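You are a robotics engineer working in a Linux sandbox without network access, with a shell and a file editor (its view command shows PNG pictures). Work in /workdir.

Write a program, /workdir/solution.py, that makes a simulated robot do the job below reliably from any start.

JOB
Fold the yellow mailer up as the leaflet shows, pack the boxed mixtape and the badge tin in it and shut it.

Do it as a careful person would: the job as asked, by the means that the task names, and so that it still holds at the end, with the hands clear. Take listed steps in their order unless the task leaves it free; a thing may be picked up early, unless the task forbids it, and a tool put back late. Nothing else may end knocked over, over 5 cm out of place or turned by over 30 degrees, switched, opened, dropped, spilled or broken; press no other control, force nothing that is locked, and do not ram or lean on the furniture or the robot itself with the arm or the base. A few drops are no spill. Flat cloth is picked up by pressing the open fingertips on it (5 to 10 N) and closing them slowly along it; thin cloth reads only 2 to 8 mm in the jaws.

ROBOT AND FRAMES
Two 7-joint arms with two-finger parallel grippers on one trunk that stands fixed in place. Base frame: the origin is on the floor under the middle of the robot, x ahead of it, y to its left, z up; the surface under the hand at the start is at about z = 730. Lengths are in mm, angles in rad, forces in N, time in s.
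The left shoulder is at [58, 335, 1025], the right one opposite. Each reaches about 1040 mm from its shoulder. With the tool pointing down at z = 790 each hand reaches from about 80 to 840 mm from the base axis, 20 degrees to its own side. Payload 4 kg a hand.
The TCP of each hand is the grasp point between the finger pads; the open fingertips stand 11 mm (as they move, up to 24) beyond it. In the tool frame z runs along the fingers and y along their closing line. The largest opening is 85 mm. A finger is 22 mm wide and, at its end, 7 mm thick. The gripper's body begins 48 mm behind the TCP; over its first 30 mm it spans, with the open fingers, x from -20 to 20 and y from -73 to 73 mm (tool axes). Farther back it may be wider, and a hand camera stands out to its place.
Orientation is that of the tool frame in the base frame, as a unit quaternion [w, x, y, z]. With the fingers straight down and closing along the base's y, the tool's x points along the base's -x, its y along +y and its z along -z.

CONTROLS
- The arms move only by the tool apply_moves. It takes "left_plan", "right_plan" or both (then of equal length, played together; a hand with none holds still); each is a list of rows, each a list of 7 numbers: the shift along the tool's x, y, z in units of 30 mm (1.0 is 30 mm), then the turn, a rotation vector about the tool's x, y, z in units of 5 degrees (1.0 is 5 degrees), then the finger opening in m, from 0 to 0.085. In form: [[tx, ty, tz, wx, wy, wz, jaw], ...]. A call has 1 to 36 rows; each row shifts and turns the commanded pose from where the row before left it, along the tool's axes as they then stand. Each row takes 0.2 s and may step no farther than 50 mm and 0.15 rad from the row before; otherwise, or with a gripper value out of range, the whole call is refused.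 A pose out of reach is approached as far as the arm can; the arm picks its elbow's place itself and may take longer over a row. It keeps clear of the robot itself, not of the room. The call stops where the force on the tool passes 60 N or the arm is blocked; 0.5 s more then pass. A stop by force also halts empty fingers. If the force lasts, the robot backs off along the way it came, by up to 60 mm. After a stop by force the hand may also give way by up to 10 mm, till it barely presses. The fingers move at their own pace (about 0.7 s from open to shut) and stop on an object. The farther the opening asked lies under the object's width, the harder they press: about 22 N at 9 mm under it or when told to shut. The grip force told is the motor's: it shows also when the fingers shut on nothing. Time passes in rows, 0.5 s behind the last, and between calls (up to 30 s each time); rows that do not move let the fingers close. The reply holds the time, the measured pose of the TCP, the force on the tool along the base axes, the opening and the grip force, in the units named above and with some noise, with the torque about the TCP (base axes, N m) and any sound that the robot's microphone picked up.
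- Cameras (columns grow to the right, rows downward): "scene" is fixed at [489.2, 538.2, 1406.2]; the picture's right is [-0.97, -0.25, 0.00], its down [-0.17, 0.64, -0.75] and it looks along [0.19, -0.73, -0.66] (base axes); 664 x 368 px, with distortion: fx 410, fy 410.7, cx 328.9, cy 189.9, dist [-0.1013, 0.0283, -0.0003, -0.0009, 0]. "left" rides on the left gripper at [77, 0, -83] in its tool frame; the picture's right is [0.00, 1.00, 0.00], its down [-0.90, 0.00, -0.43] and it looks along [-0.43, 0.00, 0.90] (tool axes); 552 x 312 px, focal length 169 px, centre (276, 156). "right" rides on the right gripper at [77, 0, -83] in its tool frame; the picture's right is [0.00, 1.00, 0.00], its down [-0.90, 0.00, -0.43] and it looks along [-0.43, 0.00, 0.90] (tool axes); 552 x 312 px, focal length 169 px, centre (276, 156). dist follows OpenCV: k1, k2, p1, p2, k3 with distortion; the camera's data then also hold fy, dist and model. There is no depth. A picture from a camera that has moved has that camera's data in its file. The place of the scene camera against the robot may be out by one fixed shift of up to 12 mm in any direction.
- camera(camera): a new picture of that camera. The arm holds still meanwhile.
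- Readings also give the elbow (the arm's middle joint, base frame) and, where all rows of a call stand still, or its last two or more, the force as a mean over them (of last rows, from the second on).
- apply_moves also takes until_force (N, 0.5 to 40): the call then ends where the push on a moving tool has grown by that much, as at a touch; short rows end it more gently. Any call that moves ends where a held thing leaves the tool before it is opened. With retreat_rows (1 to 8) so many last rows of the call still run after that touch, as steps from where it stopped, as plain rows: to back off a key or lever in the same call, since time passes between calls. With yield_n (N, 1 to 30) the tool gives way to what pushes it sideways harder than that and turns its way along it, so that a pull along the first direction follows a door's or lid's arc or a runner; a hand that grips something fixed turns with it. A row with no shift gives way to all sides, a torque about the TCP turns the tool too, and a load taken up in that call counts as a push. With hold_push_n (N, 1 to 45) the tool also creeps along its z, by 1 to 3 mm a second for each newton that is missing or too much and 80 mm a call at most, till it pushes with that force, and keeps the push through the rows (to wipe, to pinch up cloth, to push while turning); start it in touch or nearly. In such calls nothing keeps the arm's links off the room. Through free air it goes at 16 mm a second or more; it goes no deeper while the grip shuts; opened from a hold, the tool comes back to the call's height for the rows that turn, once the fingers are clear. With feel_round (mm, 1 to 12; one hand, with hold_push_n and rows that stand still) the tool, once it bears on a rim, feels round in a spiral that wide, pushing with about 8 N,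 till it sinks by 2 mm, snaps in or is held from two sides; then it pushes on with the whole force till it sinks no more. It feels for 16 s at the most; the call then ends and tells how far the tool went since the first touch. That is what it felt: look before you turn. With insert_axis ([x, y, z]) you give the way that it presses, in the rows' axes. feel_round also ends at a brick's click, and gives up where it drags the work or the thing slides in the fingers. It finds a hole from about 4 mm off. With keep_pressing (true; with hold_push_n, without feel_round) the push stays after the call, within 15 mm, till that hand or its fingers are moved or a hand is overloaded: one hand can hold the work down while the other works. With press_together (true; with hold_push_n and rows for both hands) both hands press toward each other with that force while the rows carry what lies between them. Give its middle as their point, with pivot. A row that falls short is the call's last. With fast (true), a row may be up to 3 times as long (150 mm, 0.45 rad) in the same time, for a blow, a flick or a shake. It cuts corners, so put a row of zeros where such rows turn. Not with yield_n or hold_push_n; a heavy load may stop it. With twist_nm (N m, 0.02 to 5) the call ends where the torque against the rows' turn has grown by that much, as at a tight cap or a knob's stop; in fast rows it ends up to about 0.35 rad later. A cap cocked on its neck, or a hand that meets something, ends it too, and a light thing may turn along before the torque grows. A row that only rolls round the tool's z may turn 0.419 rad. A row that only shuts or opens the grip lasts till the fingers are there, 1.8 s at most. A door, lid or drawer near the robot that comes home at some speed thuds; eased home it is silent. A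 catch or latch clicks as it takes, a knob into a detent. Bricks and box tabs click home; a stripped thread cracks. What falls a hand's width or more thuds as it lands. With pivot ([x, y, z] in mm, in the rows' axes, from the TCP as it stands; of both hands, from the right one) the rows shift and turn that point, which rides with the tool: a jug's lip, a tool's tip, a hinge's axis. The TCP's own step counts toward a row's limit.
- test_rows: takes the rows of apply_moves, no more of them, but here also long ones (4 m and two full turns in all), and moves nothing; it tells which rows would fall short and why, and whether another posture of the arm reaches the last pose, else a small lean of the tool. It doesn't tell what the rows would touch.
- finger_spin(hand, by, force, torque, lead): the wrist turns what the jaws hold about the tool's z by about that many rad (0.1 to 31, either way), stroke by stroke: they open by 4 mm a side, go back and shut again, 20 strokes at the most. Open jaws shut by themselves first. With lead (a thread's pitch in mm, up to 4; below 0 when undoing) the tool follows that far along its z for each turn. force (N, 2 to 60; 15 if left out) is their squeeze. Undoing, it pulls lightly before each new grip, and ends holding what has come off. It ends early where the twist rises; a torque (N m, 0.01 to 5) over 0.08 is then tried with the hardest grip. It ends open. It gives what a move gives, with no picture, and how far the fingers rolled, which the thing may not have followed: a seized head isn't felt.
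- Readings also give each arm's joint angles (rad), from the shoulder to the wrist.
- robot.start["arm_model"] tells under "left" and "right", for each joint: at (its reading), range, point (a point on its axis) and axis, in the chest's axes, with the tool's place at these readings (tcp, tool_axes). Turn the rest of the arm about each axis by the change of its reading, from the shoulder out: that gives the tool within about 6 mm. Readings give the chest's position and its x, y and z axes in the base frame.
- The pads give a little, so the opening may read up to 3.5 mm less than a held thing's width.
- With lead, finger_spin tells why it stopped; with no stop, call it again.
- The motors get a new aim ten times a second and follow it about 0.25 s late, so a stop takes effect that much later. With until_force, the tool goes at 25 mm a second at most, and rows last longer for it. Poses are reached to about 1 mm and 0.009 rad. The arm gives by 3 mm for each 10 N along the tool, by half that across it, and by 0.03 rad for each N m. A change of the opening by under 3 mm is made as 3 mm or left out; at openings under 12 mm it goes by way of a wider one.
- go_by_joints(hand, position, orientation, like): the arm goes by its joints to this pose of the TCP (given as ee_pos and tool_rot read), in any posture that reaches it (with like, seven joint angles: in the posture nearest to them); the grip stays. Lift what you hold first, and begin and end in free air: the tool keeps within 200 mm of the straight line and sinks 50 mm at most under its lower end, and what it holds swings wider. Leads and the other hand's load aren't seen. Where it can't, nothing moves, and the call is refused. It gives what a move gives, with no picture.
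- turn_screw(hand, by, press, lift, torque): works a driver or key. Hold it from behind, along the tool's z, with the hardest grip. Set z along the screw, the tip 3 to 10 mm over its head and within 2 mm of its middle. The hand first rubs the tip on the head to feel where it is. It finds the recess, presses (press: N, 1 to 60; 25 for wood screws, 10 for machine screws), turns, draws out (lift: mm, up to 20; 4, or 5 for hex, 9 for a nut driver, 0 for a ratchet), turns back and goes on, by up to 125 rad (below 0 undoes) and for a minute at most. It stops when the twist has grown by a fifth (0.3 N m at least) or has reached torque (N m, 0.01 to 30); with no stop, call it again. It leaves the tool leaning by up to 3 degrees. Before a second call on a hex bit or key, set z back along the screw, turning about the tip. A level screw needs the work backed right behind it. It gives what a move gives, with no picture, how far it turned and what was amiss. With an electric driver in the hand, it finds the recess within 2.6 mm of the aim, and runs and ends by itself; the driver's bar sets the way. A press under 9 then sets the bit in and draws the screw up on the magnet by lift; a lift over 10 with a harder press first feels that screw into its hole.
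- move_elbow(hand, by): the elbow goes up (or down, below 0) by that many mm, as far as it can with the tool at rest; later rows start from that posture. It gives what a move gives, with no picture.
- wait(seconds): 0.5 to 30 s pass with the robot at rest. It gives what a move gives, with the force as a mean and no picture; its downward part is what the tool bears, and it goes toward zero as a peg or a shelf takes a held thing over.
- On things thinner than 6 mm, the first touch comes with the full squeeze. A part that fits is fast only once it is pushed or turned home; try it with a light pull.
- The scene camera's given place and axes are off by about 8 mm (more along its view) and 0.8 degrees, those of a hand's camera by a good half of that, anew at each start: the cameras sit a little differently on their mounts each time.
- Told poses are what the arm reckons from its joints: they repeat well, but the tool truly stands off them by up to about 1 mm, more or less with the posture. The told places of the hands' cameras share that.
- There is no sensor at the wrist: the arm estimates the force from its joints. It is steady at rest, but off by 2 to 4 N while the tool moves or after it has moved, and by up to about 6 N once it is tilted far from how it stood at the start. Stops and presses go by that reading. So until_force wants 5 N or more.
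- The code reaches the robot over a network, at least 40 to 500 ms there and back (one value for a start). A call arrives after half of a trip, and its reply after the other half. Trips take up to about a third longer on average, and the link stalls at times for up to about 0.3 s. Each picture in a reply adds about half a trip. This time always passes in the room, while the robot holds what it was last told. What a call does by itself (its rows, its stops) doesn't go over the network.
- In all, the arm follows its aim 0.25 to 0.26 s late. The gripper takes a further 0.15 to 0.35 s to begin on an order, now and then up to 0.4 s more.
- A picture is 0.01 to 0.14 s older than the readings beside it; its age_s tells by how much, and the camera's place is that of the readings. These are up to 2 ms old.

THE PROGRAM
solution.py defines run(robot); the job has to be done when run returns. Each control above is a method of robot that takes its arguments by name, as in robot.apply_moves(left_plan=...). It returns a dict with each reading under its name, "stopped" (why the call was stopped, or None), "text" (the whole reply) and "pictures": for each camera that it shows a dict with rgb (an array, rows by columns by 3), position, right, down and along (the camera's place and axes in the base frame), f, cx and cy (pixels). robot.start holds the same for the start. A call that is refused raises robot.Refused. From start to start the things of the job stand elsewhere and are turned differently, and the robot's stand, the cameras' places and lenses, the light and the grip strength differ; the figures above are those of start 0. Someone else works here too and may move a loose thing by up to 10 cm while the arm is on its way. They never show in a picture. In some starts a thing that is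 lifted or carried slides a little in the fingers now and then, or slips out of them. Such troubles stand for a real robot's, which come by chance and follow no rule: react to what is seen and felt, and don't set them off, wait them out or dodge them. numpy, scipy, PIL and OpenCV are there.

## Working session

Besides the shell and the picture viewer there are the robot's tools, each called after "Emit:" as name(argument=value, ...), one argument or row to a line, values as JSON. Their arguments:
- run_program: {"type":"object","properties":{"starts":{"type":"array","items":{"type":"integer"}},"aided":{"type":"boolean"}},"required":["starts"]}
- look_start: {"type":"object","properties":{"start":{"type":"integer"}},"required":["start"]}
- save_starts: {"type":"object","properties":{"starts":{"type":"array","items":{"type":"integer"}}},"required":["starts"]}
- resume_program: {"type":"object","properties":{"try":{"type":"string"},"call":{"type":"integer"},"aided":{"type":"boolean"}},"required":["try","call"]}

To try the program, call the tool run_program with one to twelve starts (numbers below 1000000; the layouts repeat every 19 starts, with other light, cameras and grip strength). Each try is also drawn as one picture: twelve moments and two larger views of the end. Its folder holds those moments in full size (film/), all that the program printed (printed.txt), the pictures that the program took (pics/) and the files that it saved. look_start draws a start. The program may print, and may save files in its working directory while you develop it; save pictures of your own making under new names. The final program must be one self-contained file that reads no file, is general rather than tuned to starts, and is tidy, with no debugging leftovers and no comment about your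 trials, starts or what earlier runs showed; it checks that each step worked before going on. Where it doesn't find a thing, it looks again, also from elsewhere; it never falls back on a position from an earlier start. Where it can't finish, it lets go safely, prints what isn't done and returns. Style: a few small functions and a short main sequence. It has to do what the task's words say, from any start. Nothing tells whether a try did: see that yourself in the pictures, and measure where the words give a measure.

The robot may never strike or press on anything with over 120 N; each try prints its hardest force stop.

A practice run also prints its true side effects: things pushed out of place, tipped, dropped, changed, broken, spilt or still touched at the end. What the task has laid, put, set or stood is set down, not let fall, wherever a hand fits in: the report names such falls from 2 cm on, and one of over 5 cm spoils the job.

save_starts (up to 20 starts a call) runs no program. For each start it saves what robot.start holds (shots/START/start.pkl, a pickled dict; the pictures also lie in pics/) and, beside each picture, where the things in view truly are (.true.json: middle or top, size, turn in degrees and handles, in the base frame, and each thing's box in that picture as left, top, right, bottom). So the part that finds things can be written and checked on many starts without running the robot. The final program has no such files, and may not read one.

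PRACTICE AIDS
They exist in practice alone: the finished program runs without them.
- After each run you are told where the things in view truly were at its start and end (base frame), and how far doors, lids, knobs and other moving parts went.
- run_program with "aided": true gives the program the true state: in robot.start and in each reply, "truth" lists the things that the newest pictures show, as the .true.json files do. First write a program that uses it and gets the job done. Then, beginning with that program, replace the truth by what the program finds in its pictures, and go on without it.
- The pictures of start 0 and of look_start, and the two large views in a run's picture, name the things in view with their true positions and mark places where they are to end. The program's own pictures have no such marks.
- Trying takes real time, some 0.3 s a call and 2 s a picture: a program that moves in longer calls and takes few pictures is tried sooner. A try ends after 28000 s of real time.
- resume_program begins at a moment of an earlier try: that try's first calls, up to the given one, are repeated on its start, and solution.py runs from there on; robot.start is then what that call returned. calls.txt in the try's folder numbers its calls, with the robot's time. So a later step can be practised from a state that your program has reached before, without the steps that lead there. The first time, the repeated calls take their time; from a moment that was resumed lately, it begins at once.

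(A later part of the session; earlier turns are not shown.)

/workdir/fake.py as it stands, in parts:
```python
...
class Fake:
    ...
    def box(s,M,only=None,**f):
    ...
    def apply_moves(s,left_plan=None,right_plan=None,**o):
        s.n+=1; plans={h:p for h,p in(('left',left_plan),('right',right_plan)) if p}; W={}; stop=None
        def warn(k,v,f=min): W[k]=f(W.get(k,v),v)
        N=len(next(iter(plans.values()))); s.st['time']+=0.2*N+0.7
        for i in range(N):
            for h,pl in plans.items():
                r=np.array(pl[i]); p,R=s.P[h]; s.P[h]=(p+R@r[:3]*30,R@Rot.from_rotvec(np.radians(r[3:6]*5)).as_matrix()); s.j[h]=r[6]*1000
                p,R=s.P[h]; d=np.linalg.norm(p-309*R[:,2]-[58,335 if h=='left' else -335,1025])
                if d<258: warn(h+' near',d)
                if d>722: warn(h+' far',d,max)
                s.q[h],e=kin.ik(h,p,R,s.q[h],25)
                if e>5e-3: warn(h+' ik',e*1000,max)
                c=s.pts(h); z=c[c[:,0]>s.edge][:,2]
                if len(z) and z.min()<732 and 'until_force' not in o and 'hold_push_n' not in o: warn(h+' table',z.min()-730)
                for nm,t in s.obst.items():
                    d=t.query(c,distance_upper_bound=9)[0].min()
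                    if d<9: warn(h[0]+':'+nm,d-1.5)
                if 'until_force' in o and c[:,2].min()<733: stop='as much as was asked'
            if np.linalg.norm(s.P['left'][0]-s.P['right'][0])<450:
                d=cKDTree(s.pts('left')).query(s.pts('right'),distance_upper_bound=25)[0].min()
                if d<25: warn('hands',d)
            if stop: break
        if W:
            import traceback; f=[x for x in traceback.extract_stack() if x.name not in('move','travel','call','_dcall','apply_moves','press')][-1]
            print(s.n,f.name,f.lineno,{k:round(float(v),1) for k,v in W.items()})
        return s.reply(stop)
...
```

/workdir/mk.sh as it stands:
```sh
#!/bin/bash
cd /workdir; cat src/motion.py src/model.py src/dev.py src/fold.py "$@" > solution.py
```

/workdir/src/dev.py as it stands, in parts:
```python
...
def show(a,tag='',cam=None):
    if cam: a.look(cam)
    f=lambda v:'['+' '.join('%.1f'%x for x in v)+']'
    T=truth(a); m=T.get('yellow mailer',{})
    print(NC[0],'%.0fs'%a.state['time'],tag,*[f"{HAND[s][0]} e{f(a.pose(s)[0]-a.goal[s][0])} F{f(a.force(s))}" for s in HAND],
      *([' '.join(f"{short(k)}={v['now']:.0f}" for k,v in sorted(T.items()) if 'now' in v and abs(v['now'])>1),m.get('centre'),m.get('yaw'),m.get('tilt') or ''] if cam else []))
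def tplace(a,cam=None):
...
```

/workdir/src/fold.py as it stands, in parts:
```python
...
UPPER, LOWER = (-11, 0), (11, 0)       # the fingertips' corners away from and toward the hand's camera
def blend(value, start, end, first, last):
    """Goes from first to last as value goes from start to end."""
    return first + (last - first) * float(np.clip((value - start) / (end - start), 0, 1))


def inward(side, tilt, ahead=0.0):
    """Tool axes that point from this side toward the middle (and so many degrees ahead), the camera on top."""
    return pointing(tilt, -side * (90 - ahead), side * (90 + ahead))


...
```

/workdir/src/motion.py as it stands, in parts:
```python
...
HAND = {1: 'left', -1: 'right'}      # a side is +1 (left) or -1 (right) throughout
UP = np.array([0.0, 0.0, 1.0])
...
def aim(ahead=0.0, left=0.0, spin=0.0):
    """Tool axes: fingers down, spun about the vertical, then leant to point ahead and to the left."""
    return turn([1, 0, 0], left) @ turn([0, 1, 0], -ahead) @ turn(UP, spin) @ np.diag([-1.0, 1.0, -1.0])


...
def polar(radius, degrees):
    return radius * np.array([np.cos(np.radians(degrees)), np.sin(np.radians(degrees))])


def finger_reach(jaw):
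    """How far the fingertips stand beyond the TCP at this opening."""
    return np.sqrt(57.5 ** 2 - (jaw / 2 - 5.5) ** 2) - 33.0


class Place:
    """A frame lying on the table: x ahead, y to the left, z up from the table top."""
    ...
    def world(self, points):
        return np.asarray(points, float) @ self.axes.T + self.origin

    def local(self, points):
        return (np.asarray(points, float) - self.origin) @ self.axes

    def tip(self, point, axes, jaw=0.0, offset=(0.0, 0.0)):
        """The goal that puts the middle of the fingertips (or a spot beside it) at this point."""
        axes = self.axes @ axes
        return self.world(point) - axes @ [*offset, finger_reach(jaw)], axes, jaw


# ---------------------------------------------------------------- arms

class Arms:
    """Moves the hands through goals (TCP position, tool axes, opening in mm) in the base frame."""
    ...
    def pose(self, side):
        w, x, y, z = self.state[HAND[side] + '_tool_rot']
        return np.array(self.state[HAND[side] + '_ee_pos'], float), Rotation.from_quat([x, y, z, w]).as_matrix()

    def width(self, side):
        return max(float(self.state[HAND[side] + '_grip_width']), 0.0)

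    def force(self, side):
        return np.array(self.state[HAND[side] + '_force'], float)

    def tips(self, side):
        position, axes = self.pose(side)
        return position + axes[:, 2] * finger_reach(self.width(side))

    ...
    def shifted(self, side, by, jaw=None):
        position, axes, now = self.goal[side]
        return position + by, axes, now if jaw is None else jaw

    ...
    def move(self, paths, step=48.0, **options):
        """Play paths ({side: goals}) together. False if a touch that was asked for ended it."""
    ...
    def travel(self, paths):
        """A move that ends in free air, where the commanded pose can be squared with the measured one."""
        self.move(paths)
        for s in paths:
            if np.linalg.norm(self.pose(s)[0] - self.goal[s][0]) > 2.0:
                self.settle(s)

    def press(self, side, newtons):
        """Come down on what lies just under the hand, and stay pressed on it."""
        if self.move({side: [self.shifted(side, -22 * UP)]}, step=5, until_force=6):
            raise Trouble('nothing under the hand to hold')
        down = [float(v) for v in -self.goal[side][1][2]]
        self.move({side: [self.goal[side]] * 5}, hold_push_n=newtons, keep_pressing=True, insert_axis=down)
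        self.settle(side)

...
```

Emit:
resume_program(
  try="runs/028_start4",
  call=84,
  aided=true,
)

```text
start 4: the program ran to its end; ended at 155 s after 21 calls; force stops 0; side effects: tape mailer is still touched; picture: runs/029_start4/film.png
truly, at the start (base frame, mm): yellow mailer middle [619.0, -1.0, 731.0], turned -93.0 degrees; boxed mixtape middle [876.0, 204.0, 764.0], turned -106.0 degrees; yellow mailer inside top [623.0, -2.0, 733.0], turned -93.0 degrees; badge tin middle [735.0, -231.0, 740.0], turned -75.0 degrees; yellow mailer left front ear middle [549.0, 125.0, 731.0], turned to -0.0 degrees (shut 90.0, open 0.0); yellow mailer right front ear middle [538.0, -120.0, 731.0], turned to -0.0 degrees (shut 90.0, open 0.0); yellow mailer left inner wall middle [627.0, 182.0, 731.0], turned to 0.0 degrees (shut 90.0, open 0.0); yellow mailer left wall top middle [626.0, 154.0, 731.0], turned to 0.0 degrees (shut 90.0, open 0.0); yellow mailer right inner wall middle [610.0, -184.0, 731.0], turned to 0.0 degrees (shut 90.0, open 0.0); yellow mailer left outer wall middle [624.0, 127.0, 731.0], turned to 0.0 degrees (shut 90.0, open 0.0); yellow mailer right wall top middle [612.0, -157.0, 731.0], turned to 0.0 degrees (shut 90.0, open 0.0); yellow mailer right outer wall middle [613.0, -129.0, 731.0], turned to 0.0 degrees (shut 90.0, open 0.0); yellow mailer front wall middle [542.0, 2.0, 731.0], turned to 0.0 degrees (shut 90.0, open 0.0); yellow mailer left back ear middle [700.0, 118.0, 731.0], turned to 0.0 degrees (shut 90.0, open 0.0); yellow mailer right back ear middle [689.0, -127.0, 731.0], turned to 0.0 degrees (shut 90.0, open 0.0); yellow mailer back wall middle [696.0, -5.0, 731.0], turned to -0.0 degrees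 (shut 90.0, open 0.0)
truly, at the end (base frame, mm): yellow mailer middle [516.0, -28.0, 731.0], turned -89.0 degrees; boxed mixtape middle [876.0, 204.0, 764.0], turned -106.0 degrees; yellow mailer inside top [520.0, -28.0, 733.0], turned -89.0 degrees; badge tin middle [735.0, -231.0, 740.0], turned -75.0 degrees; yellow mailer left wall top middle [514.0, 72.0, 780.0], turned to 92.4 degrees (shut 90.0, open 0.0); yellow mailer right inner wall middle [519.0, -124.0, 756.0], turned to 86.3 degrees (shut 90.0, open 0.0); yellow mailer left lid wing middle [568.0, 83.0, 833.0], turned to 4.9 degrees (shut 90.0, open 0.0); yellow mailer right outer wall middle [519.0, -131.0, 756.0], turned to 89.4 degrees (shut 90.0, open 0.0); yellow mailer right wall top middle [519.0, -128.0, 780.0], turned to 92.9 degrees (shut 90.0, open 0.0); yellow mailer back wall middle [569.0, -27.0, 756.0], turned to 89.0 degrees (shut 90.0, open 0.0); yellow mailer right front ear middle [488.0, -129.0, 755.0], turned to 89.4 degrees (shut 90.0, open 0.0); yellow mailer front wall middle [463.0, -29.0, 756.0], turned to 89.1 degrees (shut 90.0, open 0.0); yellow mailer left inner wall middle [514.0, 68.0, 756.0], turned to 86.8 degrees (shut 90.0, open 0.0); yellow mailer left outer wall middle [514.0, 76.0, 756.0], turned to 89.4 degrees (shut 90.0, open 0.0); yellow mailer lid middle [572.0, -27.0, 831.0], turned to -1.3 degrees (shut 90.0, open 0.0); yellow mailer right lid wing middle [574.0, -136.0, 833.0], turned to 1.0 degrees (shut 90.0, open 0.0)
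truly, parts that move: yellow mailer left front ear turns from 90 (shut) to 0 (open) degrees: -0 at the start, -35.4 to 171.2 on the way, 89.4 at the end; yellow mailer right front ear turns from 90 (shut) to 0 (open) degrees: -0 at the start, -0 to 90 on the way, 89.4 at the end; yellow mailer left inner wall turns from 90 (shut) to 0 (open) degrees: 0 at the start, 0 to 110 on the way, 86.8 at the end; yellow mailer left wall top turns from 90 (shut) to 0 (open) degrees: 0 at the start, 0 to 93.7 on the way, 92.4 at the end; yellow mailer right inner wall turns from 90 (shut) to 0 (open) degrees: 0 at the start, 0 to 104.6 on the way, 86.3 at the end; yellow mailer left outer wall turns from 90 (shut) to 0 (open) degrees: 0 at the start, 0 to 90.6 on the way, 89.4 at the end; yellow mailer right wall top turns from 90 (shut) to 0 (open) degrees: 0 at the start, 0 to 93.8 on the way, 92.9 at the end; yellow mailer right outer wall turns from 90 (shut) to 0 (open) degrees: 0 at the start, 0 to 90.5 on the way, 89.4 at the end
8 131s ear rest l e[-0.7 0.2 0.1] F[0.8 -0.5 -0.2] r e[1.8 -0.8 0.1] F[-7.7 -4.7 31.2] back=88 front=89 LFe=91 RBe=89 RFe=89 Rinner=86 Router=89 Rwall top=93 [515.0, -29.0, 731.0] -89.0 
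11 138s ear rest l e[-0.5 -0.9 0.1] F[-0.6 -1.3 0.2] r e[2.1 -0.6 0.1] F[-7.3 -3.1 30.5] back=88 front=89 LBe=84 LFe=91 RBe=89 RFe=89 Rinner=86 Router=89 Rwall top=93 [515.0, -29.0, 731.0] -89.0 
14 145s up l e[-0.5 0.1 0.6] F[1.9 2.8 -0.7] r e[2.5 -0.5 -0.2] F[-6.2 -2.3 29.4] back=88 front=89 LFe=91 Linner=5 Lwing=5 Louter=85 Lwall top=6 RBe=89 RFe=89 Rinner=86 Router=89 Rwall top=93 [516.0, -29.0, 731.0] -89.0 
16 151s pinched l e[0.1 1.1 3.3] F[-3.1 2.0 8.8] r e[2.7 0.1 -0.1] F[-5.7 -1.9 28.7] back=88 front=89 LBe=90 LFe=90 Linner=110 Louter=90 Lwall top=70 RBe=89 RFe=89 Rinner=86 Router=89 Rwall top=93 [516.0, -28.0, 731.0] -89.0 
9.1
  note 18 [('heard', 'click, click')]
19 154s pressed l e[0.6 -0.9 16.1] F[-7.0 3.4 29.4] r e[2.8 0.2 -0.1] F[-6.1 -2.8 30.3] back=88 LBe=90 LFe=90 Linner=87 Lwing=5 Louter=91 Lwall top=94 RBe=89 RFe=89 Rinner=86 Router=89 Rwall top=93 [516.0, -28.0, 731.0] -89.0 
[ 0.7 98.1 52.1] ['click, click']
21 155s done l e[-0.6 0.5 -0.2] F[-0.4 -0.1 -1.4] r e[2.9 0.2 -0.1] F[-6.7 -3.4 30.7] back=89 front=89 LFe=89 Linner=87 Lwing=5 Louter=89 Lwall top=92 RBe=89 RFe=89 Rinner=86 Router=89 Rwall top=93 [516.0, -28.0, 731.0] -89.0
```

```bash
cd /workdir; cat >> src/fold.py <<'E'


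def grip_lid(arms, box, side):
    axes = inward(side, 0)
    arms.travel({side: [box.tip((0, side * 140, 215), axes, 50), box.tip((56, -side * 10, 215), axes, 50)]})
    arms.move({side: [box.tip((56, -side * 10, 138), axes, 50)] + [box.tip((56, -side * 10, 136), axes)] * 5})
    show(arms,'lid gripped',HAND[side]); print(arms.width(side))


def leave_lid(arms, box, side):
    arms.travel({side: [arms.shifted(side, 0 * UP, 40)] * 3 + [arms.shifted(side, 80 * UP, 40),
                        arms.shifted(side, 80 * UP + side * 190 * box.axes[:, 1], 0)]})


def fold_wing(arms, box, side):
    axes = inward(side, 75)

    def behind(angle):
        y, x = polar(23, -angle) + polar(blend(abs(angle - 90), 0, 70, 4.5, 8.5), 90 - angle)
        return box.tip((56 + x, side * (92 + y), 112), axes)
    arms.travel({side: [box.tip((80, side * 160, 112), axes), behind(-25)]})
    arms.move({side: [behind(a) for a in range(0, 161, 20)] + [behind(160)] * 3})
    show(arms,'wing over',HAND[side])
    arms.travel({side: [behind(a) for a in (130, 100, 70)] + [box.tip((0, side * 160, 130), axes)]})
    show(arms,'wing rest',HAND[side])
E
cat > t7.py <<'E'
def run(robot):
    a=Arms(robot); M=tplace(a); a.goal[-1]=(*a.pose(-1),0.0); a.goal[1]=(*a.pose(1),0.0)
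    steps(a,M)
def steps(a,M):
    a.travel({1:[M.tip((-10,200,110),inward(1,40))],-1:[a.shifted(-1,75*UP-18*M.axes[:,0])]})
    grip_lid(a,M,-1)
    G=Place(M.origin[0]+65,0,730,0)
    a.move({-1:[G.tip((56,10,136),inward(-1,0))]},step=15); M=G
    fold_wing(a,M,1); leave_lid(a,M,-1)
    grip_lid(a,M,1); fold_wing(a,M,-1); leave_lid(a,M,1); show(a,'end','left')
E
./mk.sh t7.py;  python fake.py "
a.travel({1:[M.tip((0,99,80),aim(ahead=8))]});hold_floor(a,M,-1); F.box(Place(574,0,730,0),None,back=89,front=89,wing=4,back_ear=89,front_ear=89,outer=90,top=90,inner=90); steps(a,M)"; tail -1 runs/029_start4/calls.txt
```

```text
5 steps 391 {'r:front': -1.2}
7 grip_lid 367 {'r:tuck': 3.1}
0.0
8 steps 394 {'r:tuck': -0.9, 'r:lid': -0.4}
9 fold_wing 382 {'l:Lwing': 1.8}
10 fold_wing 383 {'l:Lwing': -0.7, 'l:lid': -0.9}
11 fold_wing 385 {'l:lid': 4.8, 'l:Lwing': -0.6}
12 leave_lid 372 {'r:tuck': -0.5}
13 grip_lid 366 {'hands': 2.4}
14 grip_lid 367 {'hands': 1.4, 'l:tuck': -0.7, 'l:lid': -0.4}
0.0
15 fold_wing 382 {'hands': 12.3, 'r:Rwing': 1.8}
16 fold_wing 383 {'r:Rwing': -0.7, 'r:lid': -0.9}
17 fold_wing 385 {'r:lid': 4.8, 'r:Rwing': -0.6}
18 leave_lid 372 {'l:tuck': -0.5}
time 44.00000000000001 calls 18
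105 155.3 s camera
```

```bash
cd /workdir; python - <<'E'
s=open('src/fold.py').read()
s=s.replace("side * 190 * box.axes","side * 270 * box.axes").replace("return box.tip((56 + x, side * (92 + y), 112), axes)","return box.tip((56 + x, side * (92 + y), 112), inward(side, 75, blend(angle, 60, 150, 0, 15)))")
s=s.replace("range(0, 161, 20)] + [behind(160)] * 3","range(0, 156, 22)] + [behind(154)] * 3")
open('src/fold.py','w').write(s)
E
./mk.sh t7.py;  python fake.py "
a.travel({1:[M.tip((0,99,80),aim(ahead=8))]});hold_floor(a,M,-1); F.box(Place(574,0,730,0),None,back=89,front=89,wing=4,back_ear=89,front_ear=89,outer=90,top=90,inner=90); steps(a,M)"
```

```text
5 steps 391 {'r:front': -1.2}
7 grip_lid 367 {'r:tuck': 3.1}
0.0
8 steps 394 {'r:tuck': -0.9, 'r:lid': -0.4}
9 fold_wing 382 {'l:Lwing': 1.8}
10 fold_wing 383 {'l:Lwing': -1.2, 'l:lid': 3.4}
11 fold_wing 385 {'l:Lwing': -0.8}
12 leave_lid 372 {'r:tuck': -0.5}
14 grip_lid 367 {'l:tuck': -0.7, 'l:lid': -0.4}
0.0
15 fold_wing 382 {'r:Rwing': 1.8}
16 fold_wing 383 {'r:Rwing': -1.2, 'r:lid': 3.4}
17 fold_wing 385 {'r:Rwing': -0.8}
18 leave_lid 372 {'l:tuck': -0.5}
time 44.400000000000006 calls 18
```

Emit:
resume_program(
  try="runs/029_start4",
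  call=105,
  aided=true,
)

```text
start 4: the program ran to its end; ended at 194 s after 21 calls; force stops 0; side effects: none; picture: runs/030_start4/film.png
truly, at the start (base frame, mm): yellow mailer middle [619.0, -1.0, 731.0], turned -93.0 degrees; boxed mixtape middle [876.0, 204.0, 764.0], turned -106.0 degrees; yellow mailer inside top [623.0, -2.0, 733.0], turned -93.0 degrees; badge tin middle [735.0, -231.0, 740.0], turned -75.0 degrees; yellow mailer left front ear middle [549.0, 125.0, 731.0], turned to -0.0 degrees (shut 90.0, open 0.0); yellow mailer right front ear middle [538.0, -120.0, 731.0], turned to -0.0 degrees (shut 90.0, open 0.0); yellow mailer left inner wall middle [627.0, 182.0, 731.0], turned to 0.0 degrees (shut 90.0, open 0.0); yellow mailer left wall top middle [626.0, 154.0, 731.0], turned to 0.0 degrees (shut 90.0, open 0.0); yellow mailer right inner wall middle [610.0, -184.0, 731.0], turned to 0.0 degrees (shut 90.0, open 0.0); yellow mailer left outer wall middle [624.0, 127.0, 731.0], turned to 0.0 degrees (shut 90.0, open 0.0); yellow mailer right wall top middle [612.0, -157.0, 731.0], turned to 0.0 degrees (shut 90.0, open 0.0); yellow mailer right outer wall middle [613.0, -129.0, 731.0], turned to 0.0 degrees (shut 90.0, open 0.0); yellow mailer front wall middle [542.0, 2.0, 731.0], turned to 0.0 degrees (shut 90.0, open 0.0); yellow mailer left back ear middle [700.0, 118.0, 731.0], turned to 0.0 degrees (shut 90.0, open 0.0); yellow mailer right back ear middle [689.0, -127.0, 731.0], turned to 0.0 degrees (shut 90.0, open 0.0); yellow mailer back wall middle [696.0, -5.0, 731.0], turned to -0.0 degrees (shut 90.0, open 0.0)
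truly, at the end (base frame, mm): yellow mailer middle [585.0, -1.0, 731.0], turned -90.0 degrees; boxed mixtape middle [876.0, 204.0, 764.0], turned -106.0 degrees; yellow mailer inside top [589.0, -1.0, 733.0], turned -90.0 degrees; yellow mailer right lid wing middle [623.0, -99.0, 833.0], turned to 68.0 degrees (shut 90.0, open 0.0); yellow mailer right wall top middle [586.0, -101.0, 780.0], turned to 92.8 degrees (shut 90.0, open 0.0); yellow mailer right outer wall middle [586.0, -104.0, 756.0], turned to 89.4 degrees (shut 90.0, open 0.0); yellow mailer tuck flap middle [639.0, -1.0, 903.0], turned to 0.1 degrees (shut 90.0, open 0.0); yellow mailer lid middle [638.0, 0.0, 831.0], turned to 0.3 degrees (shut 90.0, open 0.0); yellow mailer left lid wing middle [622.0, 98.0, 833.0], turned to 68.9 degrees (shut 90.0, open 0.0); yellow mailer front wall middle [533.0, -1.0, 756.0], turned to 89.4 degrees (shut 90.0, open 0.0); yellow mailer back wall middle [638.0, 0.0, 756.0], turned to 89.5 degrees (shut 90.0, open 0.0); yellow mailer left wall top middle [585.0, 100.0, 780.0], turned to 92.3 degrees (shut 90.0, open 0.0); yellow mailer left outer wall middle [585.0, 103.0, 756.0], turned to 89.4 degrees (shut 90.0, open 0.0); yellow mailer left inner wall middle [585.0, 96.0, 756.0], turned to 86.9 degrees (shut 90.0, open 0.0)
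truly, parts that move: yellow mailer left front ear turns from 90 (shut) to 0 (open) degrees: -0 at the start, -35.4 to 171.2 on the way, 89.4 at the end; yellow mailer right front ear turns from 90 (shut) to 0 (open) degrees: -0 at the start, -0 to -0 on the way, -0 at the end; yellow mailer left inner wall turns from 90 (shut) to 0 (open) degrees: 0 at the start, 0 to 110 on the way, 86.9 at the end; yellow mailer left wall top turns from 90 (shut) to 0 (open) degrees: 0 at the start, 0 to 93.7 on the way, 92.3 at the end; yellow mailer right inner wall turns from 90 (shut) to 0 (open) degrees: 0 at the start, 0 to 86.4 on the way, 86.4 at the end; yellow mailer left outer wall turns from 90 (shut) to 0 (open) degrees: 0 at the start, 0 to 90.6 on the way, 89.4 at the end; yellow mailer right wall top turns from 90 (shut) to 0 (open) degrees: 0 at the start, 0 to 93 on the way, 92.8 at the end; yellow mailer right outer wall turns from 90 (shut) to 0 (open) degrees: 0 at the start, 0 to 89.4 on the way, 89.4 at the end
4 165s lid gripped l e[0.4 -1.0 -0.8] F[1.3 -1.4 -1.6] r e[0.1 -0.2 0.2] F[-0.3 0.5 -0.6] back=89 front=89 LBe=89 LFe=89 Linner=87 Lwing=5 Louter=89 Lwall top=92 Rwall top=93 [519.0, -29.0, 732.0] -89.0 
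2.9
8 171s wing over l e[0.8 1.8 -0.7] F[0.6 4.4 -0.7] r e[1.3 -3.6 0.6] F[-0.2 -4.3 0.7] back=90 front=89 LBe=89 LFe=89 Linner=87 Lwing=134 Louter=89 Lwall top=92 Rwall top=93 [585.0, -5.0, 732.0] -90.0 
10 173s wing rest l e[0.4 -0.4 -0.7] F[1.7 1.6 0.3] r e[-0.1 0.1 0.3] F[-0.2 -1.9 -1.2] back=90 front=89 LBe=89 LFe=89 Linner=87 Lwing=69 Louter=89 Lwall top=92 Rwall top=93 [584.0, 0.0, 732.0] -90.0 
14 183s lid gripped l e[1.6 0.4 -1.2] F[0.2 0.3 -0.9] r e[0.1 1.5 0.9] F[-2.4 -1.6 -0.2] back=90 front=89 LBe=89 Linner=87 Lwing=69 Lwall top=92 Rinner=86 Router=89 Rwall top=93 [585.0, 0.0, 733.0] -90.0 
2.9
17 189s wing over l e[3.0 2.9 -1.6] F[-0.8 3.3 -0.1] r e[-0.8 -1.8 0.2] F[-0.7 -3.8 0.6] back=90 front=89 LBe=89 Linner=87 Lwing=69 Lwall top=92 Rinner=86 Rwing=132 Router=89 Rwall top=93 [586.0, 3.0, 732.0] -90.0 
19 191s wing rest l e[1.6 0.1 -1.2] F[0.2 -0.5 0.0] r e[0.0 -0.2 0.9] F[1.4 1.5 -0.2] back=90 front=89 LBe=89 Linner=87 Lwing=69 Lwall top=92 Rinner=86 Rwing=68 Router=89 Rwall top=93 [585.0, -1.0, 733.0] -90.0 
21 194s end l e[0.8 -0.8 0.1] F[-0.1 0.3 -2.0] r e[0.2 -0.1 0.9] F[2.2 1.3 0.0] back=90 front=89 LBe=89 Lwing=69 Louter=89 Lwall top=92 Rinner=86 Rwing=68 Router=89 Rwall top=93 [585.0, -1.0, 731.0] -90.0
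```

```bash
cd /workdir; python - <<'E'
s=open('src/motion.py').read()
s=s.replace('''        return self.world(point) - axes @ [*offset, finger_reach(jaw)], axes, jaw
''','''        return self.world(point) - axes @ [*offset, finger_reach(jaw)], axes, jaw

    def touch(self, point, normal, axes):
        """The goal that sets the shut fingertips' nearest corner on a face with this outward normal."""
        return self.tip(point, axes, 0.0, -np.clip(4 * np.asarray(normal) @ axes[:, :2], -1, 1) * (11, 7))
''')
open('src/motion.py','w').write(s)
E
cat >> src/fold.py <<'E'


def hold_wall(arms, box, side):
    axes = aim(left=-35 * side)
    arms.travel({side: [box.tip((-30, side * 170, 100), axes), box.tip((-30, side * 103, 66), axes)]})
    arms.press(side, 38)


def shut_lid(arms, box, side):
    def on_tuck(lid, tuck, along, into=0.0):
        normal = polar(1.0, lid + tuck)
        x, z = polar(103, 90 + lid) + polar(along, 90 + lid + tuck) + (1.5 - into) * normal
        return box.touch((53 + x, -side * 20, 50.5 + z), (normal[0], 0, normal[1]), aim(ahead=blend(lid + tuck, 70, 140, 0, 50)))
    arms.travel({side: [box.tip((0, side * 140, 215), aim()), box.tip((85, 0, 215), aim()), on_tuck(-10, 0, 22)]})
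    arms.move({side: [on_tuck(lid, 0, 22) for lid in range(0, 46, 15)]})
    show(arms,'45',HAND[side])
    arms.move({side: [on_tuck(lid, 0, 22) for lid in (60, 75, 88)]})
    show(arms,'88',HAND[side])
    if np.linalg.norm(arms.force(side))>12: return
    for path in ([(88, 20, 26), (86, 45, 28)], [(79, 62, 28,2), (72, 78, 28, 3)], [(65, 92, 27, 4), (60, 110, 26, 5)], [(66, 109, 25, 5), (72, 106, 23, 5)]):
        arms.move({side: [on_tuck(*p) for p in path]}, step=12)
        show(arms,str(path[-1]),HAND[side])
    arms.travel({side: [on_tuck(72, 106, 23, -15), box.tip((-70, 0, 105), aim(ahead=20)), box.tip((-35, 0, 95), aim(ahead=10))]})
    show(arms,'in',HAND[side])
    arms.move({side: [box.tip((-35, 0, z), aim(ahead=10)) for z in (70, 52, 46, 46)]}, step=12)
    show(arms,'down',HAND[side])
    arms.travel({side: [box.tip((-35, 0, 110), aim(ahead=10))]})
    show(arms,'free',HAND[side])
E
cat > t7.py <<'E'
def run(robot):
    a=Arms(robot); M=tplace(a)
    steps(a,M)
def steps(a,M):
    hold_wall(a,M,-1); shut_lid(a,M,1)
E
./mk.sh t7.py;  python fake.py "
M=Place(585,0,730,0); a.travel({1:[M.tip((56,260,216),inward(1,0))],-1:[M.tip((0,-160,130),inward(-1,75))]}); F.box(M,['front','outer','top','back'],back=89,front=89,wing=70,back_ear=89,front_ear=89,outer=90,top=90,inner=90); steps(a,M)"; tail -1 runs/030_start4/calls.txt
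```

```text
3 hold_wall 396 {'r:Router': 0.3, 'r:Rtop': -0.6, 'r:Rfront ear': -0.1}
126 194.2 s cameraTraceback (most recent call last):
  File "/workdir/fake.py", line 76, in <module>
    F=Fake(); a=S.Arms(F); M=S.Place(509,0,730,0); g=dict(vars(S),a=a,M=M,F=F); exec(sys.argv[1],g); print('time',F.st['time'],'calls',F.n)
                                                                                ~~~~^^^^^^^^^^^^^^^
  File "<string>", line 2, in <module>
  File "/workdir/solution.py", line 423, in steps
    hold_wall(a,M,-1); shut_lid(a,M,1)
    ~~~~~~~~~^^^^^^^^
  File "/workdir/solution.py", line 396, in hold_wall
    arms.press(side, 38)
    ~~~~~~~~~~^^^^^^^^^^
  File "/workdir/solution.py", line 143, in press
    raise Trouble('nothing under the hand to hold')
solution.Trouble: nothing under the hand to hold
```

```bash
cd /workdir; sed -i "s/if 'until_force' in o and c\[:,2\].min()<733: stop=/if 'until_force' in o and (c[:,2].min()<733 or i==N-2): stop=/" fake.py;  python fake.py "
M=Place(585,0,730,0); a.travel({1:[M.tip((56,260,216),inward(1,0))],-1:[M.tip((0,-160,130),inward(-1,75))]}); F.box(M,['front','outer','top','back'],back=89,front=89,wing=70,back_ear=89,front_ear=89,outer=90,top=90,inner=90); steps(a,M)"
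```

```text
3 hold_wall 396 {'r:Router': 0.3, 'r:Rtop': -0.6, 'r:Rfront ear': 2.7}
4 hold_wall 396 {'r:Router': 0.3, 'r:Rtop': -0.6, 'r:Rfront ear': 2.7}
5 shut_lid 404 {'left far': 742.2, 'left ik': 8.9}
6 shut_lid 405 {'left far': 723.0}
7 shut_lid 407 {'hands': 22.6}
8 shut_lid 411 {'l:front': 6.0}
9 shut_lid 411 {'l:front': 6.2}
10 shut_lid 411 {'l:front': 4.5}
11 shut_lid 411 {'l:front': -0.9}
13 shut_lid 415 {'l:front': 4.8}
time 27.600000000000005 calls 14
```

```bash
cd /workdir; sed -i "s/aim(ahead=blend(lid + tuck, 70, 140, 0, 50))/aim(ahead=blend(lid + tuck, 70, 140, 10, 50))/; s/box.tip((0, side \* 140, 215), aim()), box.tip((85, 0, 215), aim())/box.tip((0, side * 140, 215), aim(ahead=10)), box.tip((85, 0, 212), aim(ahead=10))/" src/fold.py; ./mk.sh t7.py
```

```text
(no output)
```

Emit:
resume_program(
  try="runs/030_start4",
  call=126,
  aided=true,
)

```text
start 4: the program crashed; ended at 207 s after 7 calls; force stops 1, the hardest at 60 N; side effects: tape mailer flap is still touched; picture: runs/031_start4/film.png
truly, at the start (base frame, mm): yellow mailer middle [619.0, -1.0, 731.0], turned -93.0 degrees; boxed mixtape middle [876.0, 204.0, 764.0], turned -106.0 degrees; yellow mailer inside top [623.0, -2.0, 733.0], turned -93.0 degrees; badge tin middle [735.0, -231.0, 740.0], turned -75.0 degrees; yellow mailer left front ear middle [549.0, 125.0, 731.0], turned to -0.0 degrees (shut 90.0, open 0.0); yellow mailer right front ear middle [538.0, -120.0, 731.0], turned to -0.0 degrees (shut 90.0, open 0.0); yellow mailer left inner wall middle [627.0, 182.0, 731.0], turned to 0.0 degrees (shut 90.0, open 0.0); yellow mailer left wall top middle [626.0, 154.0, 731.0], turned to 0.0 degrees (shut 90.0, open 0.0); yellow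 mailer right inner wall middle [610.0, -184.0, 731.0], turned to 0.0 degrees (shut 90.0, open 0.0); yellow mailer left outer wall middle [624.0, 127.0, 731.0], turned to 0.0 degrees (shut 90.0, open 0.0); yellow mailer right wall top middle [612.0, -157.0, 731.0], turned to 0.0 degrees (shut 90.0, open 0.0); yellow mailer right outer wall middle [613.0, -129.0, 731.0], turned to 0.0 degrees (shut 90.0, open 0.0); yellow mailer front wall middle [542.0, 2.0, 731.0], turned to 0.0 degrees (shut 90.0, open 0.0); yellow mailer left back ear middle [700.0, 118.0, 731.0], turned to 0.0 degrees (shut 90.0, open 0.0); yellow mailer right back ear middle [689.0, -127.0, 731.0], turned to 0.0 degrees (shut 90.0, open 0.0); yellow mailer back wall middle [696.0, -5.0, 731.0], turned to -0.0 degrees (shut 90.0, open 0.0)
truly, at the end (base frame, mm): yellow mailer middle [515.0, 9.0, 736.0], turned -96.0 degrees; boxed mixtape middle [876.0, 204.0, 764.0], turned -106.0 degrees; yellow mailer inside top [519.0, 9.0, 738.0], turned -96.0 degrees; badge tin middle [735.0, -231.0, 740.0], turned -75.0 degrees; yellow mailer tuck flap middle [515.0, 6.0, 906.0], turned to -4.3 degrees (shut 90.0, open 0.0); yellow mailer lid middle [541.0, 5.0, 839.0], turned to 13.2 degrees (shut 90.0, open 0.0); yellow mailer right outer wall middle [500.0, -94.0, 759.0], turned to 89.5 degrees (shut 90.0, open 0.0); yellow mailer right inner wall middle [501.0, -87.0, 758.0], turned to 85.4 degrees (shut 90.0, open 0.0); yellow mailer right wall top middle [497.0, -90.0, 782.0], turned to 95.1 degrees (shut 90.0, open 0.0); yellow mailer right front ear middle [471.0, -87.0, 753.0], turned to 89.4 degrees (shut 90.0, open 0.0); yellow mailer right lid wing middle [514.0, -92.0, 832.0], turned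 to 67.7 degrees (shut 90.0, open 0.0); yellow mailer back wall middle [563.0, 3.0, 768.0], turned to 90.6 degrees (shut 90.0, open 0.0); yellow mailer left lid wing middle [536.0, 104.0, 835.0], turned to 68.6 degrees (shut 90.0, open 0.0); yellow mailer front wall middle [460.0, 15.0, 752.0], turned to 89.4 degrees (shut 90.0, open 0.0); yellow mailer left wall top middle [520.0, 109.0, 786.0], turned to 95.1 degrees (shut 90.0, open 0.0); yellow mailer left back ear middle [552.0, 105.0, 764.0], turned to 89.5 degrees (shut 90.0, open 0.0)
truly, parts that move: yellow mailer left front ear turns from 90 (shut) to 0 (open) degrees: -0 at the start, -0 to -0 on the way, -0 at the end; yellow mailer right front ear turns from 90 (shut) to 0 (open) degrees: -0 at the start, -0 to 89.4 on the way, 89.4 at the end; yellow mailer left inner wall turns from 90 (shut) to 0 (open) degrees: 0 at the start, 0 to 86.9 on the way, 85.4 at the end; yellow mailer left wall top turns from 90 (shut) to 0 (open) degrees: 0 at the start, 0 to 95.1 on the way, 95.1 at the end; yellow mailer right inner wall turns from 90 (shut) to 0 (open) degrees: 0 at the start, 0 to 86.7 on the way, 85.4 at the end; yellow mailer left outer wall turns from 90 (shut) to 0 (open) degrees: 0 at the start, 0 to 89.4 on the way, 89.4 at the end; yellow mailer right wall top turns from 90 (shut) to 0 (open) degrees: 0 at the start, 0 to 95.1 on the way, 95.1 at the end; yellow mailer right outer wall turns from 90 (shut) to 0 (open) degrees: 0 at the start, 0 to 89.5 on the way, 89.5 at the end
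6 206s 45 l e[1.4 0.9 14.3] F[1.0 3.9 19.4] r e[-0.3 -0.1 -14.7] F[-0.1 0.1 0.5] back=91 front=89 Linner=87 Lwing=69 Lwall top=92 lid=11 RFe=89 Rinner=87 Rwing=68 Router=89 Rwall top=92 [521.0, 13.0, 732.0] -94.0 
Traceback (most recent call last):
  File "solution.py", line 421, in run
    steps(a,M)
    ~~~~~^^^^^
  File "solution.py", line 423, in steps
    hold_wall(a,M,-1); shut_lid(a,M,1)
                       ~~~~~~~~^^^^^^^
  File "solution.py", line 407, in shut_lid
    arms.move({side: [on_tuck(lid, 0, 22) for lid in (60, 75, 88)]})
    ~~~~~~~~~^^^^^^^^^^^^^^^^^^^^^^^^^^^^^^^^^^^^^^^^^^^^^^^^^^^^^^^
  File "solution.py", line 130, in move
    raise Trouble(reply['stopped'] or short[0])
<run_path>.Trouble: stopped in row 3 (left hand): the force on the tool passed its limit at 60 N (the readings are from after the stop); the commanded pose is now the measured one
```

```bash
cd /workdir; python - <<'E'
s=open('src/fold.py').read()
i=s.index('def fold_wing'); j=s.index('def hold_wall')
s=s[:i]+'''def fold_wing(arms, box, side):
    """Sweep the wing over with one finger, the other staying behind the lid, and pinch it nearly flat."""
    axes, jaw = inward(side, 75), 44

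    def behind(angle):
        y, x = polar(24, -angle) + polar(blend(abs(angle - 90), 0, 70, 4.5, 5), 90 - angle)
        return box.tip((55 + x + jaw / 2 + 3.5, side * (92 + y), 112), axes, jaw)
    arms.travel({side: [box.tip((105, side * 160, 112), axes, jaw), behind(-25)]})
    arms.move({side: [behind(a) for a in range(0, 141, 20)] + [box.tip((51, side * 71, 112), axes, 9)] * 6})
    show(arms,'wing over',HAND[side]); print(arms.width(side))
    arms.travel({side: [box.tip((51, side * 71, 112), axes, 30)] * 3 + [box.tip((51, side * 150, 125), axes, 50)]})
    show(arms,'wing rest',HAND[side])


'''+s[j:]
s=s.replace("arms.move({side: [on_tuck(lid, 0, 22) for lid in range(0, 46, 15)]})\n    show(arms,'45',HAND[side])",
"""arms.move({side: [on_tuck(lid, 0, 22) for lid in range(0, 21, 10)]})
    show(arms,'20',HAND[side])
    if np.linalg.norm(arms.force(side))>7: return
    arms.move({side: [on_tuck(lid, 0, 22) for lid in range(30, 46, 15)]})
    show(arms,'45',HAND[side])
    if np.linalg.norm(arms.force(side))>9: return""")
open('src/fold.py','w').write(s)
E
cat > t7.py <<'E'
def run(robot):
    a=Arms(robot); M=tplace(a); a.goal[-1]=(*a.pose(-1),0.0); a.goal[1]=(*a.pose(1),0.0)
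    a.travel({1:[M.tip((-10,200,110),inward(1,40))],-1:[a.shifted(-1,75*UP-18*M.axes[:,0])]})
    grip_lid(a,M,-1)
    G=Place(554,0,730,0)
    a.move({-1:[G.tip((54,10,136),inward(-1,0))]},step=15); M=G
    fold_wing(a,M,1); leave_lid(a,M,-1)
    grip_lid(a,M,1); fold_wing(a,M,-1); leave_lid(a,M,1); M=tplace(a,'left')
    hold_wall(a,M,-1); show(a,'held','right'); shut_lid(a,M,1)
E
sed -i 's/box.tip((56, -side \* 10/box.tip((54, -side * 10/g' src/fold.py
./mk.sh t7.py
```

```text
(no output)
```

Emit:
resume_program(
  try="runs/029_start4",
  call=105,
  aided=true,
)

```text
start 4: the program ran to its end; ended at 213 s after 30 calls; force stops 0; side effects: tape mailer flap is still touched; tape mailer right side is still touched; picture: runs/032_start4/film.png
truly, at the start (base frame, mm): yellow mailer middle [619.0, -1.0, 731.0], turned -93.0 degrees; boxed mixtape middle [876.0, 204.0, 764.0], turned -106.0 degrees; yellow mailer inside top [623.0, -2.0, 733.0], turned -93.0 degrees; badge tin middle [735.0, -231.0, 740.0], turned -75.0 degrees; yellow mailer left front ear middle [549.0, 125.0, 731.0], turned to -0.0 degrees (shut 90.0, open 0.0); yellow mailer right front ear middle [538.0, -120.0, 731.0], turned to -0.0 degrees (shut 90.0, open 0.0); yellow mailer left inner wall middle [627.0, 182.0, 731.0], turned to 0.0 degrees (shut 90.0, open 0.0); yellow mailer left wall top middle [626.0, 154.0, 731.0], turned to 0.0 degrees (shut 90.0, open 0.0); yellow mailer right inner wall middle [610.0, -184.0, 731.0], turned to 0.0 degrees (shut 90.0, open 0.0); yellow mailer left outer wall middle [624.0, 127.0, 731.0], turned to 0.0 degrees (shut 90.0, open 0.0); yellow mailer right wall top middle [612.0, -157.0, 731.0], turned to 0.0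 degrees (shut 90.0, open 0.0); yellow mailer right outer wall middle [613.0, -129.0, 731.0], turned to 0.0 degrees (shut 90.0, open 0.0); yellow mailer front wall middle [542.0, 2.0, 731.0], turned to 0.0 degrees (shut 90.0, open 0.0); yellow mailer left back ear middle [700.0, 118.0, 731.0], turned to 0.0 degrees (shut 90.0, open 0.0); yellow mailer right back ear middle [689.0, -127.0, 731.0], turned to 0.0 degrees (shut 90.0, open 0.0); yellow mailer back wall middle [696.0, -5.0, 731.0], turned to -0.0 degrees (shut 90.0, open 0.0)
truly, at the end (base frame, mm): yellow mailer middle [499.0, 7.0, 732.0], turned -91.0 degrees; boxed mixtape middle [876.0, 204.0, 764.0], turned -106.0 degrees; yellow mailer inside top [503.0, 7.0, 733.0], turned -91.0 degrees; badge tin middle [735.0, -231.0, 740.0], turned -75.0 degrees; yellow mailer tuck flap middle [517.0, 6.0, 899.0], turned to -6.1 degrees (shut 90.0, open 0.0); yellow mailer right outer wall middle [497.0, -97.0, 756.0], turned to 89.4 degrees (shut 90.0, open 0.0); yellow mailer right inner wall middle [497.0, -89.0, 756.0], turned to 86.9 degrees (shut 90.0, open 0.0); yellow mailer right wall top middle [497.0, -93.0, 780.0], turned to 92.2 degrees (shut 90.0, open 0.0); yellow mailer right lid wing middle [516.0, -86.0, 825.0], turned to 87.2 degrees (shut 90.0, open 0.0); yellow mailer lid middle [535.0, 6.0, 829.0], turned to 15.3 degrees (shut 90.0, open 0.0); yellow mailer back wall middle [551.0, 6.0, 756.0], turned to 91.6 degrees (shut 90.0, open 0.0); yellow mailer left lid wing middle [520.0, 98.0, 825.0], turned to 90.7 degrees (shut 90.0, open 0.0); yellow mailer front wall middle [446.0, 8.0, 756.0], turned to 89.4 degrees (shut 90.0, open 0.0); yellow mailer left wall top middle [501.0, 107.0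, 780.0], turned to 92.2 degrees (shut 90.0, open 0.0); yellow mailer left inner wall middle [501.0, 103.0, 756.0], turned to 87.0 degrees (shut 90.0, open 0.0); yellow mailer left outer wall middle [501.0, 110.0, 756.0], turned to 89.4 degrees (shut 90.0, open 0.0)
truly, parts that move: yellow mailer left front ear turns from 90 (shut) to 0 (open) degrees: -0 at the start, -0 to -0 on the way, -0 at the end; yellow mailer right front ear turns from 90 (shut) to 0 (open) degrees: -0 at the start, -0 to 89.4 on the way, 89.4 at the end; yellow mailer left inner wall turns from 90 (shut) to 0 (open) degrees: 0 at the start, 0 to 87 on the way, 87 at the end; yellow mailer left wall top turns from 90 (shut) to 0 (open) degrees: 0 at the start, 0 to 92.4 on the way, 92.2 at the end; yellow mailer right inner wall turns from 90 (shut) to 0 (open) degrees: 0 at the start, 0 to 86.9 on the way, 86.9 at the end; yellow mailer left outer wall turns from 90 (shut) to 0 (open) degrees: 0 at the start, 0 to 89.4 on the way, 89.4 at the end; yellow mailer right wall top turns from 90 (shut) to 0 (open) degrees: 0 at the start, 0 to 92.9 on the way, 92.2 at the end; yellow mailer right outer wall turns from 90 (shut) to 0 (open) degrees: 0 at the start, 0 to 89.4 on the way, 89.4 at the end
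4 165s lid gripped l e[0.2 -0.7 -0.6] F[1.4 -0.5 -1.6] r e[-0.1 0.6 -0.7] F[0.1 0.1 -0.7] back=89 front=89 Linner=87 Lwing=5 Louter=89 Lwall top=92 Rinner=86 Router=89 Rwall top=93 [517.0, -28.0, 732.0] -89.0 
2.9
8 172s wing over l e[0.5 -0.2 -0.4] F[2.1 -0.5 0.6] r e[-0.6 1.2 -0.5] F[-0.5 -2.2 -0.2] back=90 front=89 Linner=87 Lwing=172 Louter=89 Lwall top=92 Rinner=86 Rwall top=93 [554.0, 0.0, 732.0] -90.0 
6.1
10 175s wing rest l e[0.5 -0.4 -0.6] F[2.2 -0.4 0.2] r e[-0.3 1.3 -0.4] F[1.1 -0.1 0.8] back=90 front=89 Linner=87 Lwing=91 Louter=89 Lwall top=92 Rinner=86 Rwall top=93 [554.0, 0.0, 732.0] -90.0 
14 185s lid gripped l e[-0.5 -0.3 -0.8] F[-0.3 -0.8 0.0] r e[-0.3 0.8 -0.3] F[0.4 -0.7 1.1] back=90 front=89 Linner=87 Lwing=91 Louter=89 Lwall top=92 Rinner=86 Router=89 Rwall top=93 [554.0, 0.0, 732.0] -90.0 
2.9
17 191s wing over l e[0.4 2.0 -0.1] F[-0.4 2.3 0.6] r e[-0.6 -1.0 -0.8] F[2.0 -1.6 -0.1] back=90 front=89 Linner=87 Lwing=91 Louter=89 Lwall top=92 Rinner=86 Rwing=161 Router=89 Rwall top=93 [555.0, 2.0, 732.0] -90.0 
9.6
19 194s wing rest l e[-0.7 -0.8 -0.5] F[-1.1 -0.6 0.1] r e[-1.0 0.9 0.0] F[0.5 0.9 0.1] back=90 front=89 Linner=87 Lwing=91 Louter=89 Lwall top=92 Rinner=86 Rwing=87 Router=89 Rwall top=93 [554.0, -1.0, 732.0] -90.0 
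25 206s held l e[0.1 0.0 0.0] F[-1.5 -0.3 -1.0] r e[0.0 0.0 0.0] F[0.8 -1.7 1.9] back=90 front=89 Linner=87 Lwing=91 Louter=89 Lwall top=92 Rwing=87 Router=89 Rwall top=92 [556.0, 7.0, 731.0] -91.0 
28 212s 20 l e[0.2 -1.0 -1.3] F[1.7 0.1 -0.3] r e[0.3 -0.1 -15.3] F[-1.2 0.0 -0.7] back=90 front=89 Linner=87 Lwing=91 Louter=89 Lwall top=92 lid=2 Rinner=87 Rwing=87 Router=89 Rwall top=92 [523.0, 9.0, 734.0] -97.0 3
30 213s 45 l e[1.6 -0.7 12.2] F[0.1 3.4 18.0] r e[0.2 -0.4 -15.2] F[-0.7 -1.4 -0.8] back=92 front=89 Linner=87 Lwing=91 Louter=89 Lwall top=92 lid=15 Rinner=87 Rwing=87 Router=89 Rwall top=92 tuck flap=-6 [499.0, 7.0, 732.0] -91.0
```

```bash
cd /workdir; python - <<'E'
s=open('src/fold.py').read()
i=s.index('def hold_wall'); j=s.index('def shut_lid')
s=s[:i]+'''def hold_wall(arms, box, side):
    """Lay both fingertips on the top of a side wall, clear of the lid's way."""
    axes = inward(side, 82)
    arms.travel({side: [box.tip((0, side * 160, 85), axes, 50, UPPER), box.tip((0, side * 99.5, 62), axes, 50, UPPER)]})
    arms.press(side, 28)


'''+s[j:]
open('src/fold.py','w').write(s)
E
cat > t7.py <<'E'
def run(robot):
    a=Arms(robot); M=tplace(a)
    hold_wall(a,M,-1); show(a,'held','right'); print(M.local(a.tips(-1))); shut_lid(a,M,1)
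E
./mk.sh t7.py; sed -n 124,128p runs/032_start4/calls.txt;  python fake.py "
M=Place(554,0,730,0); a.travel({1:[M.tip((56,260,216),inward(1,0))],-1:[M.tip((0,-160,130),inward(-1,75))]}); F.box(M,['front','outer','top','back'],back=89,front=89,wing=70,back_ear=89,front_ear=89,outer=90,top=90,inner=90); hold_wall(a,M,-1); shut_lid(a,M,1)"
```

```text
124 194.1 s camera
125 198.2 s apply_moves
126 198.3 s camera
127 202.4 s apply_moves
128 204.1 s apply_moves
3 hold_wall 398 {'r:Router': -1.1, 'r:Rtop': -0.2, 'r:Rfront ear': 0.3, 'r:Rback ear': 0.3}
4 hold_wall 398 {'r:Router': -1.1, 'r:Rtop': 0.4, 'r:Rfront ear': 0.3, 'r:Rback ear': 0.3}
9 shut_lid 417 {'l:front': 5.6}
10 shut_lid 417 {'l:front': 6.2}
11 shut_lid 417 {'l:front': 4.5}
12 shut_lid 417 {'l:front': -0.9}
14 shut_lid 421 {'l:front': 4.8}
time 26.10000000000001 calls 15
```

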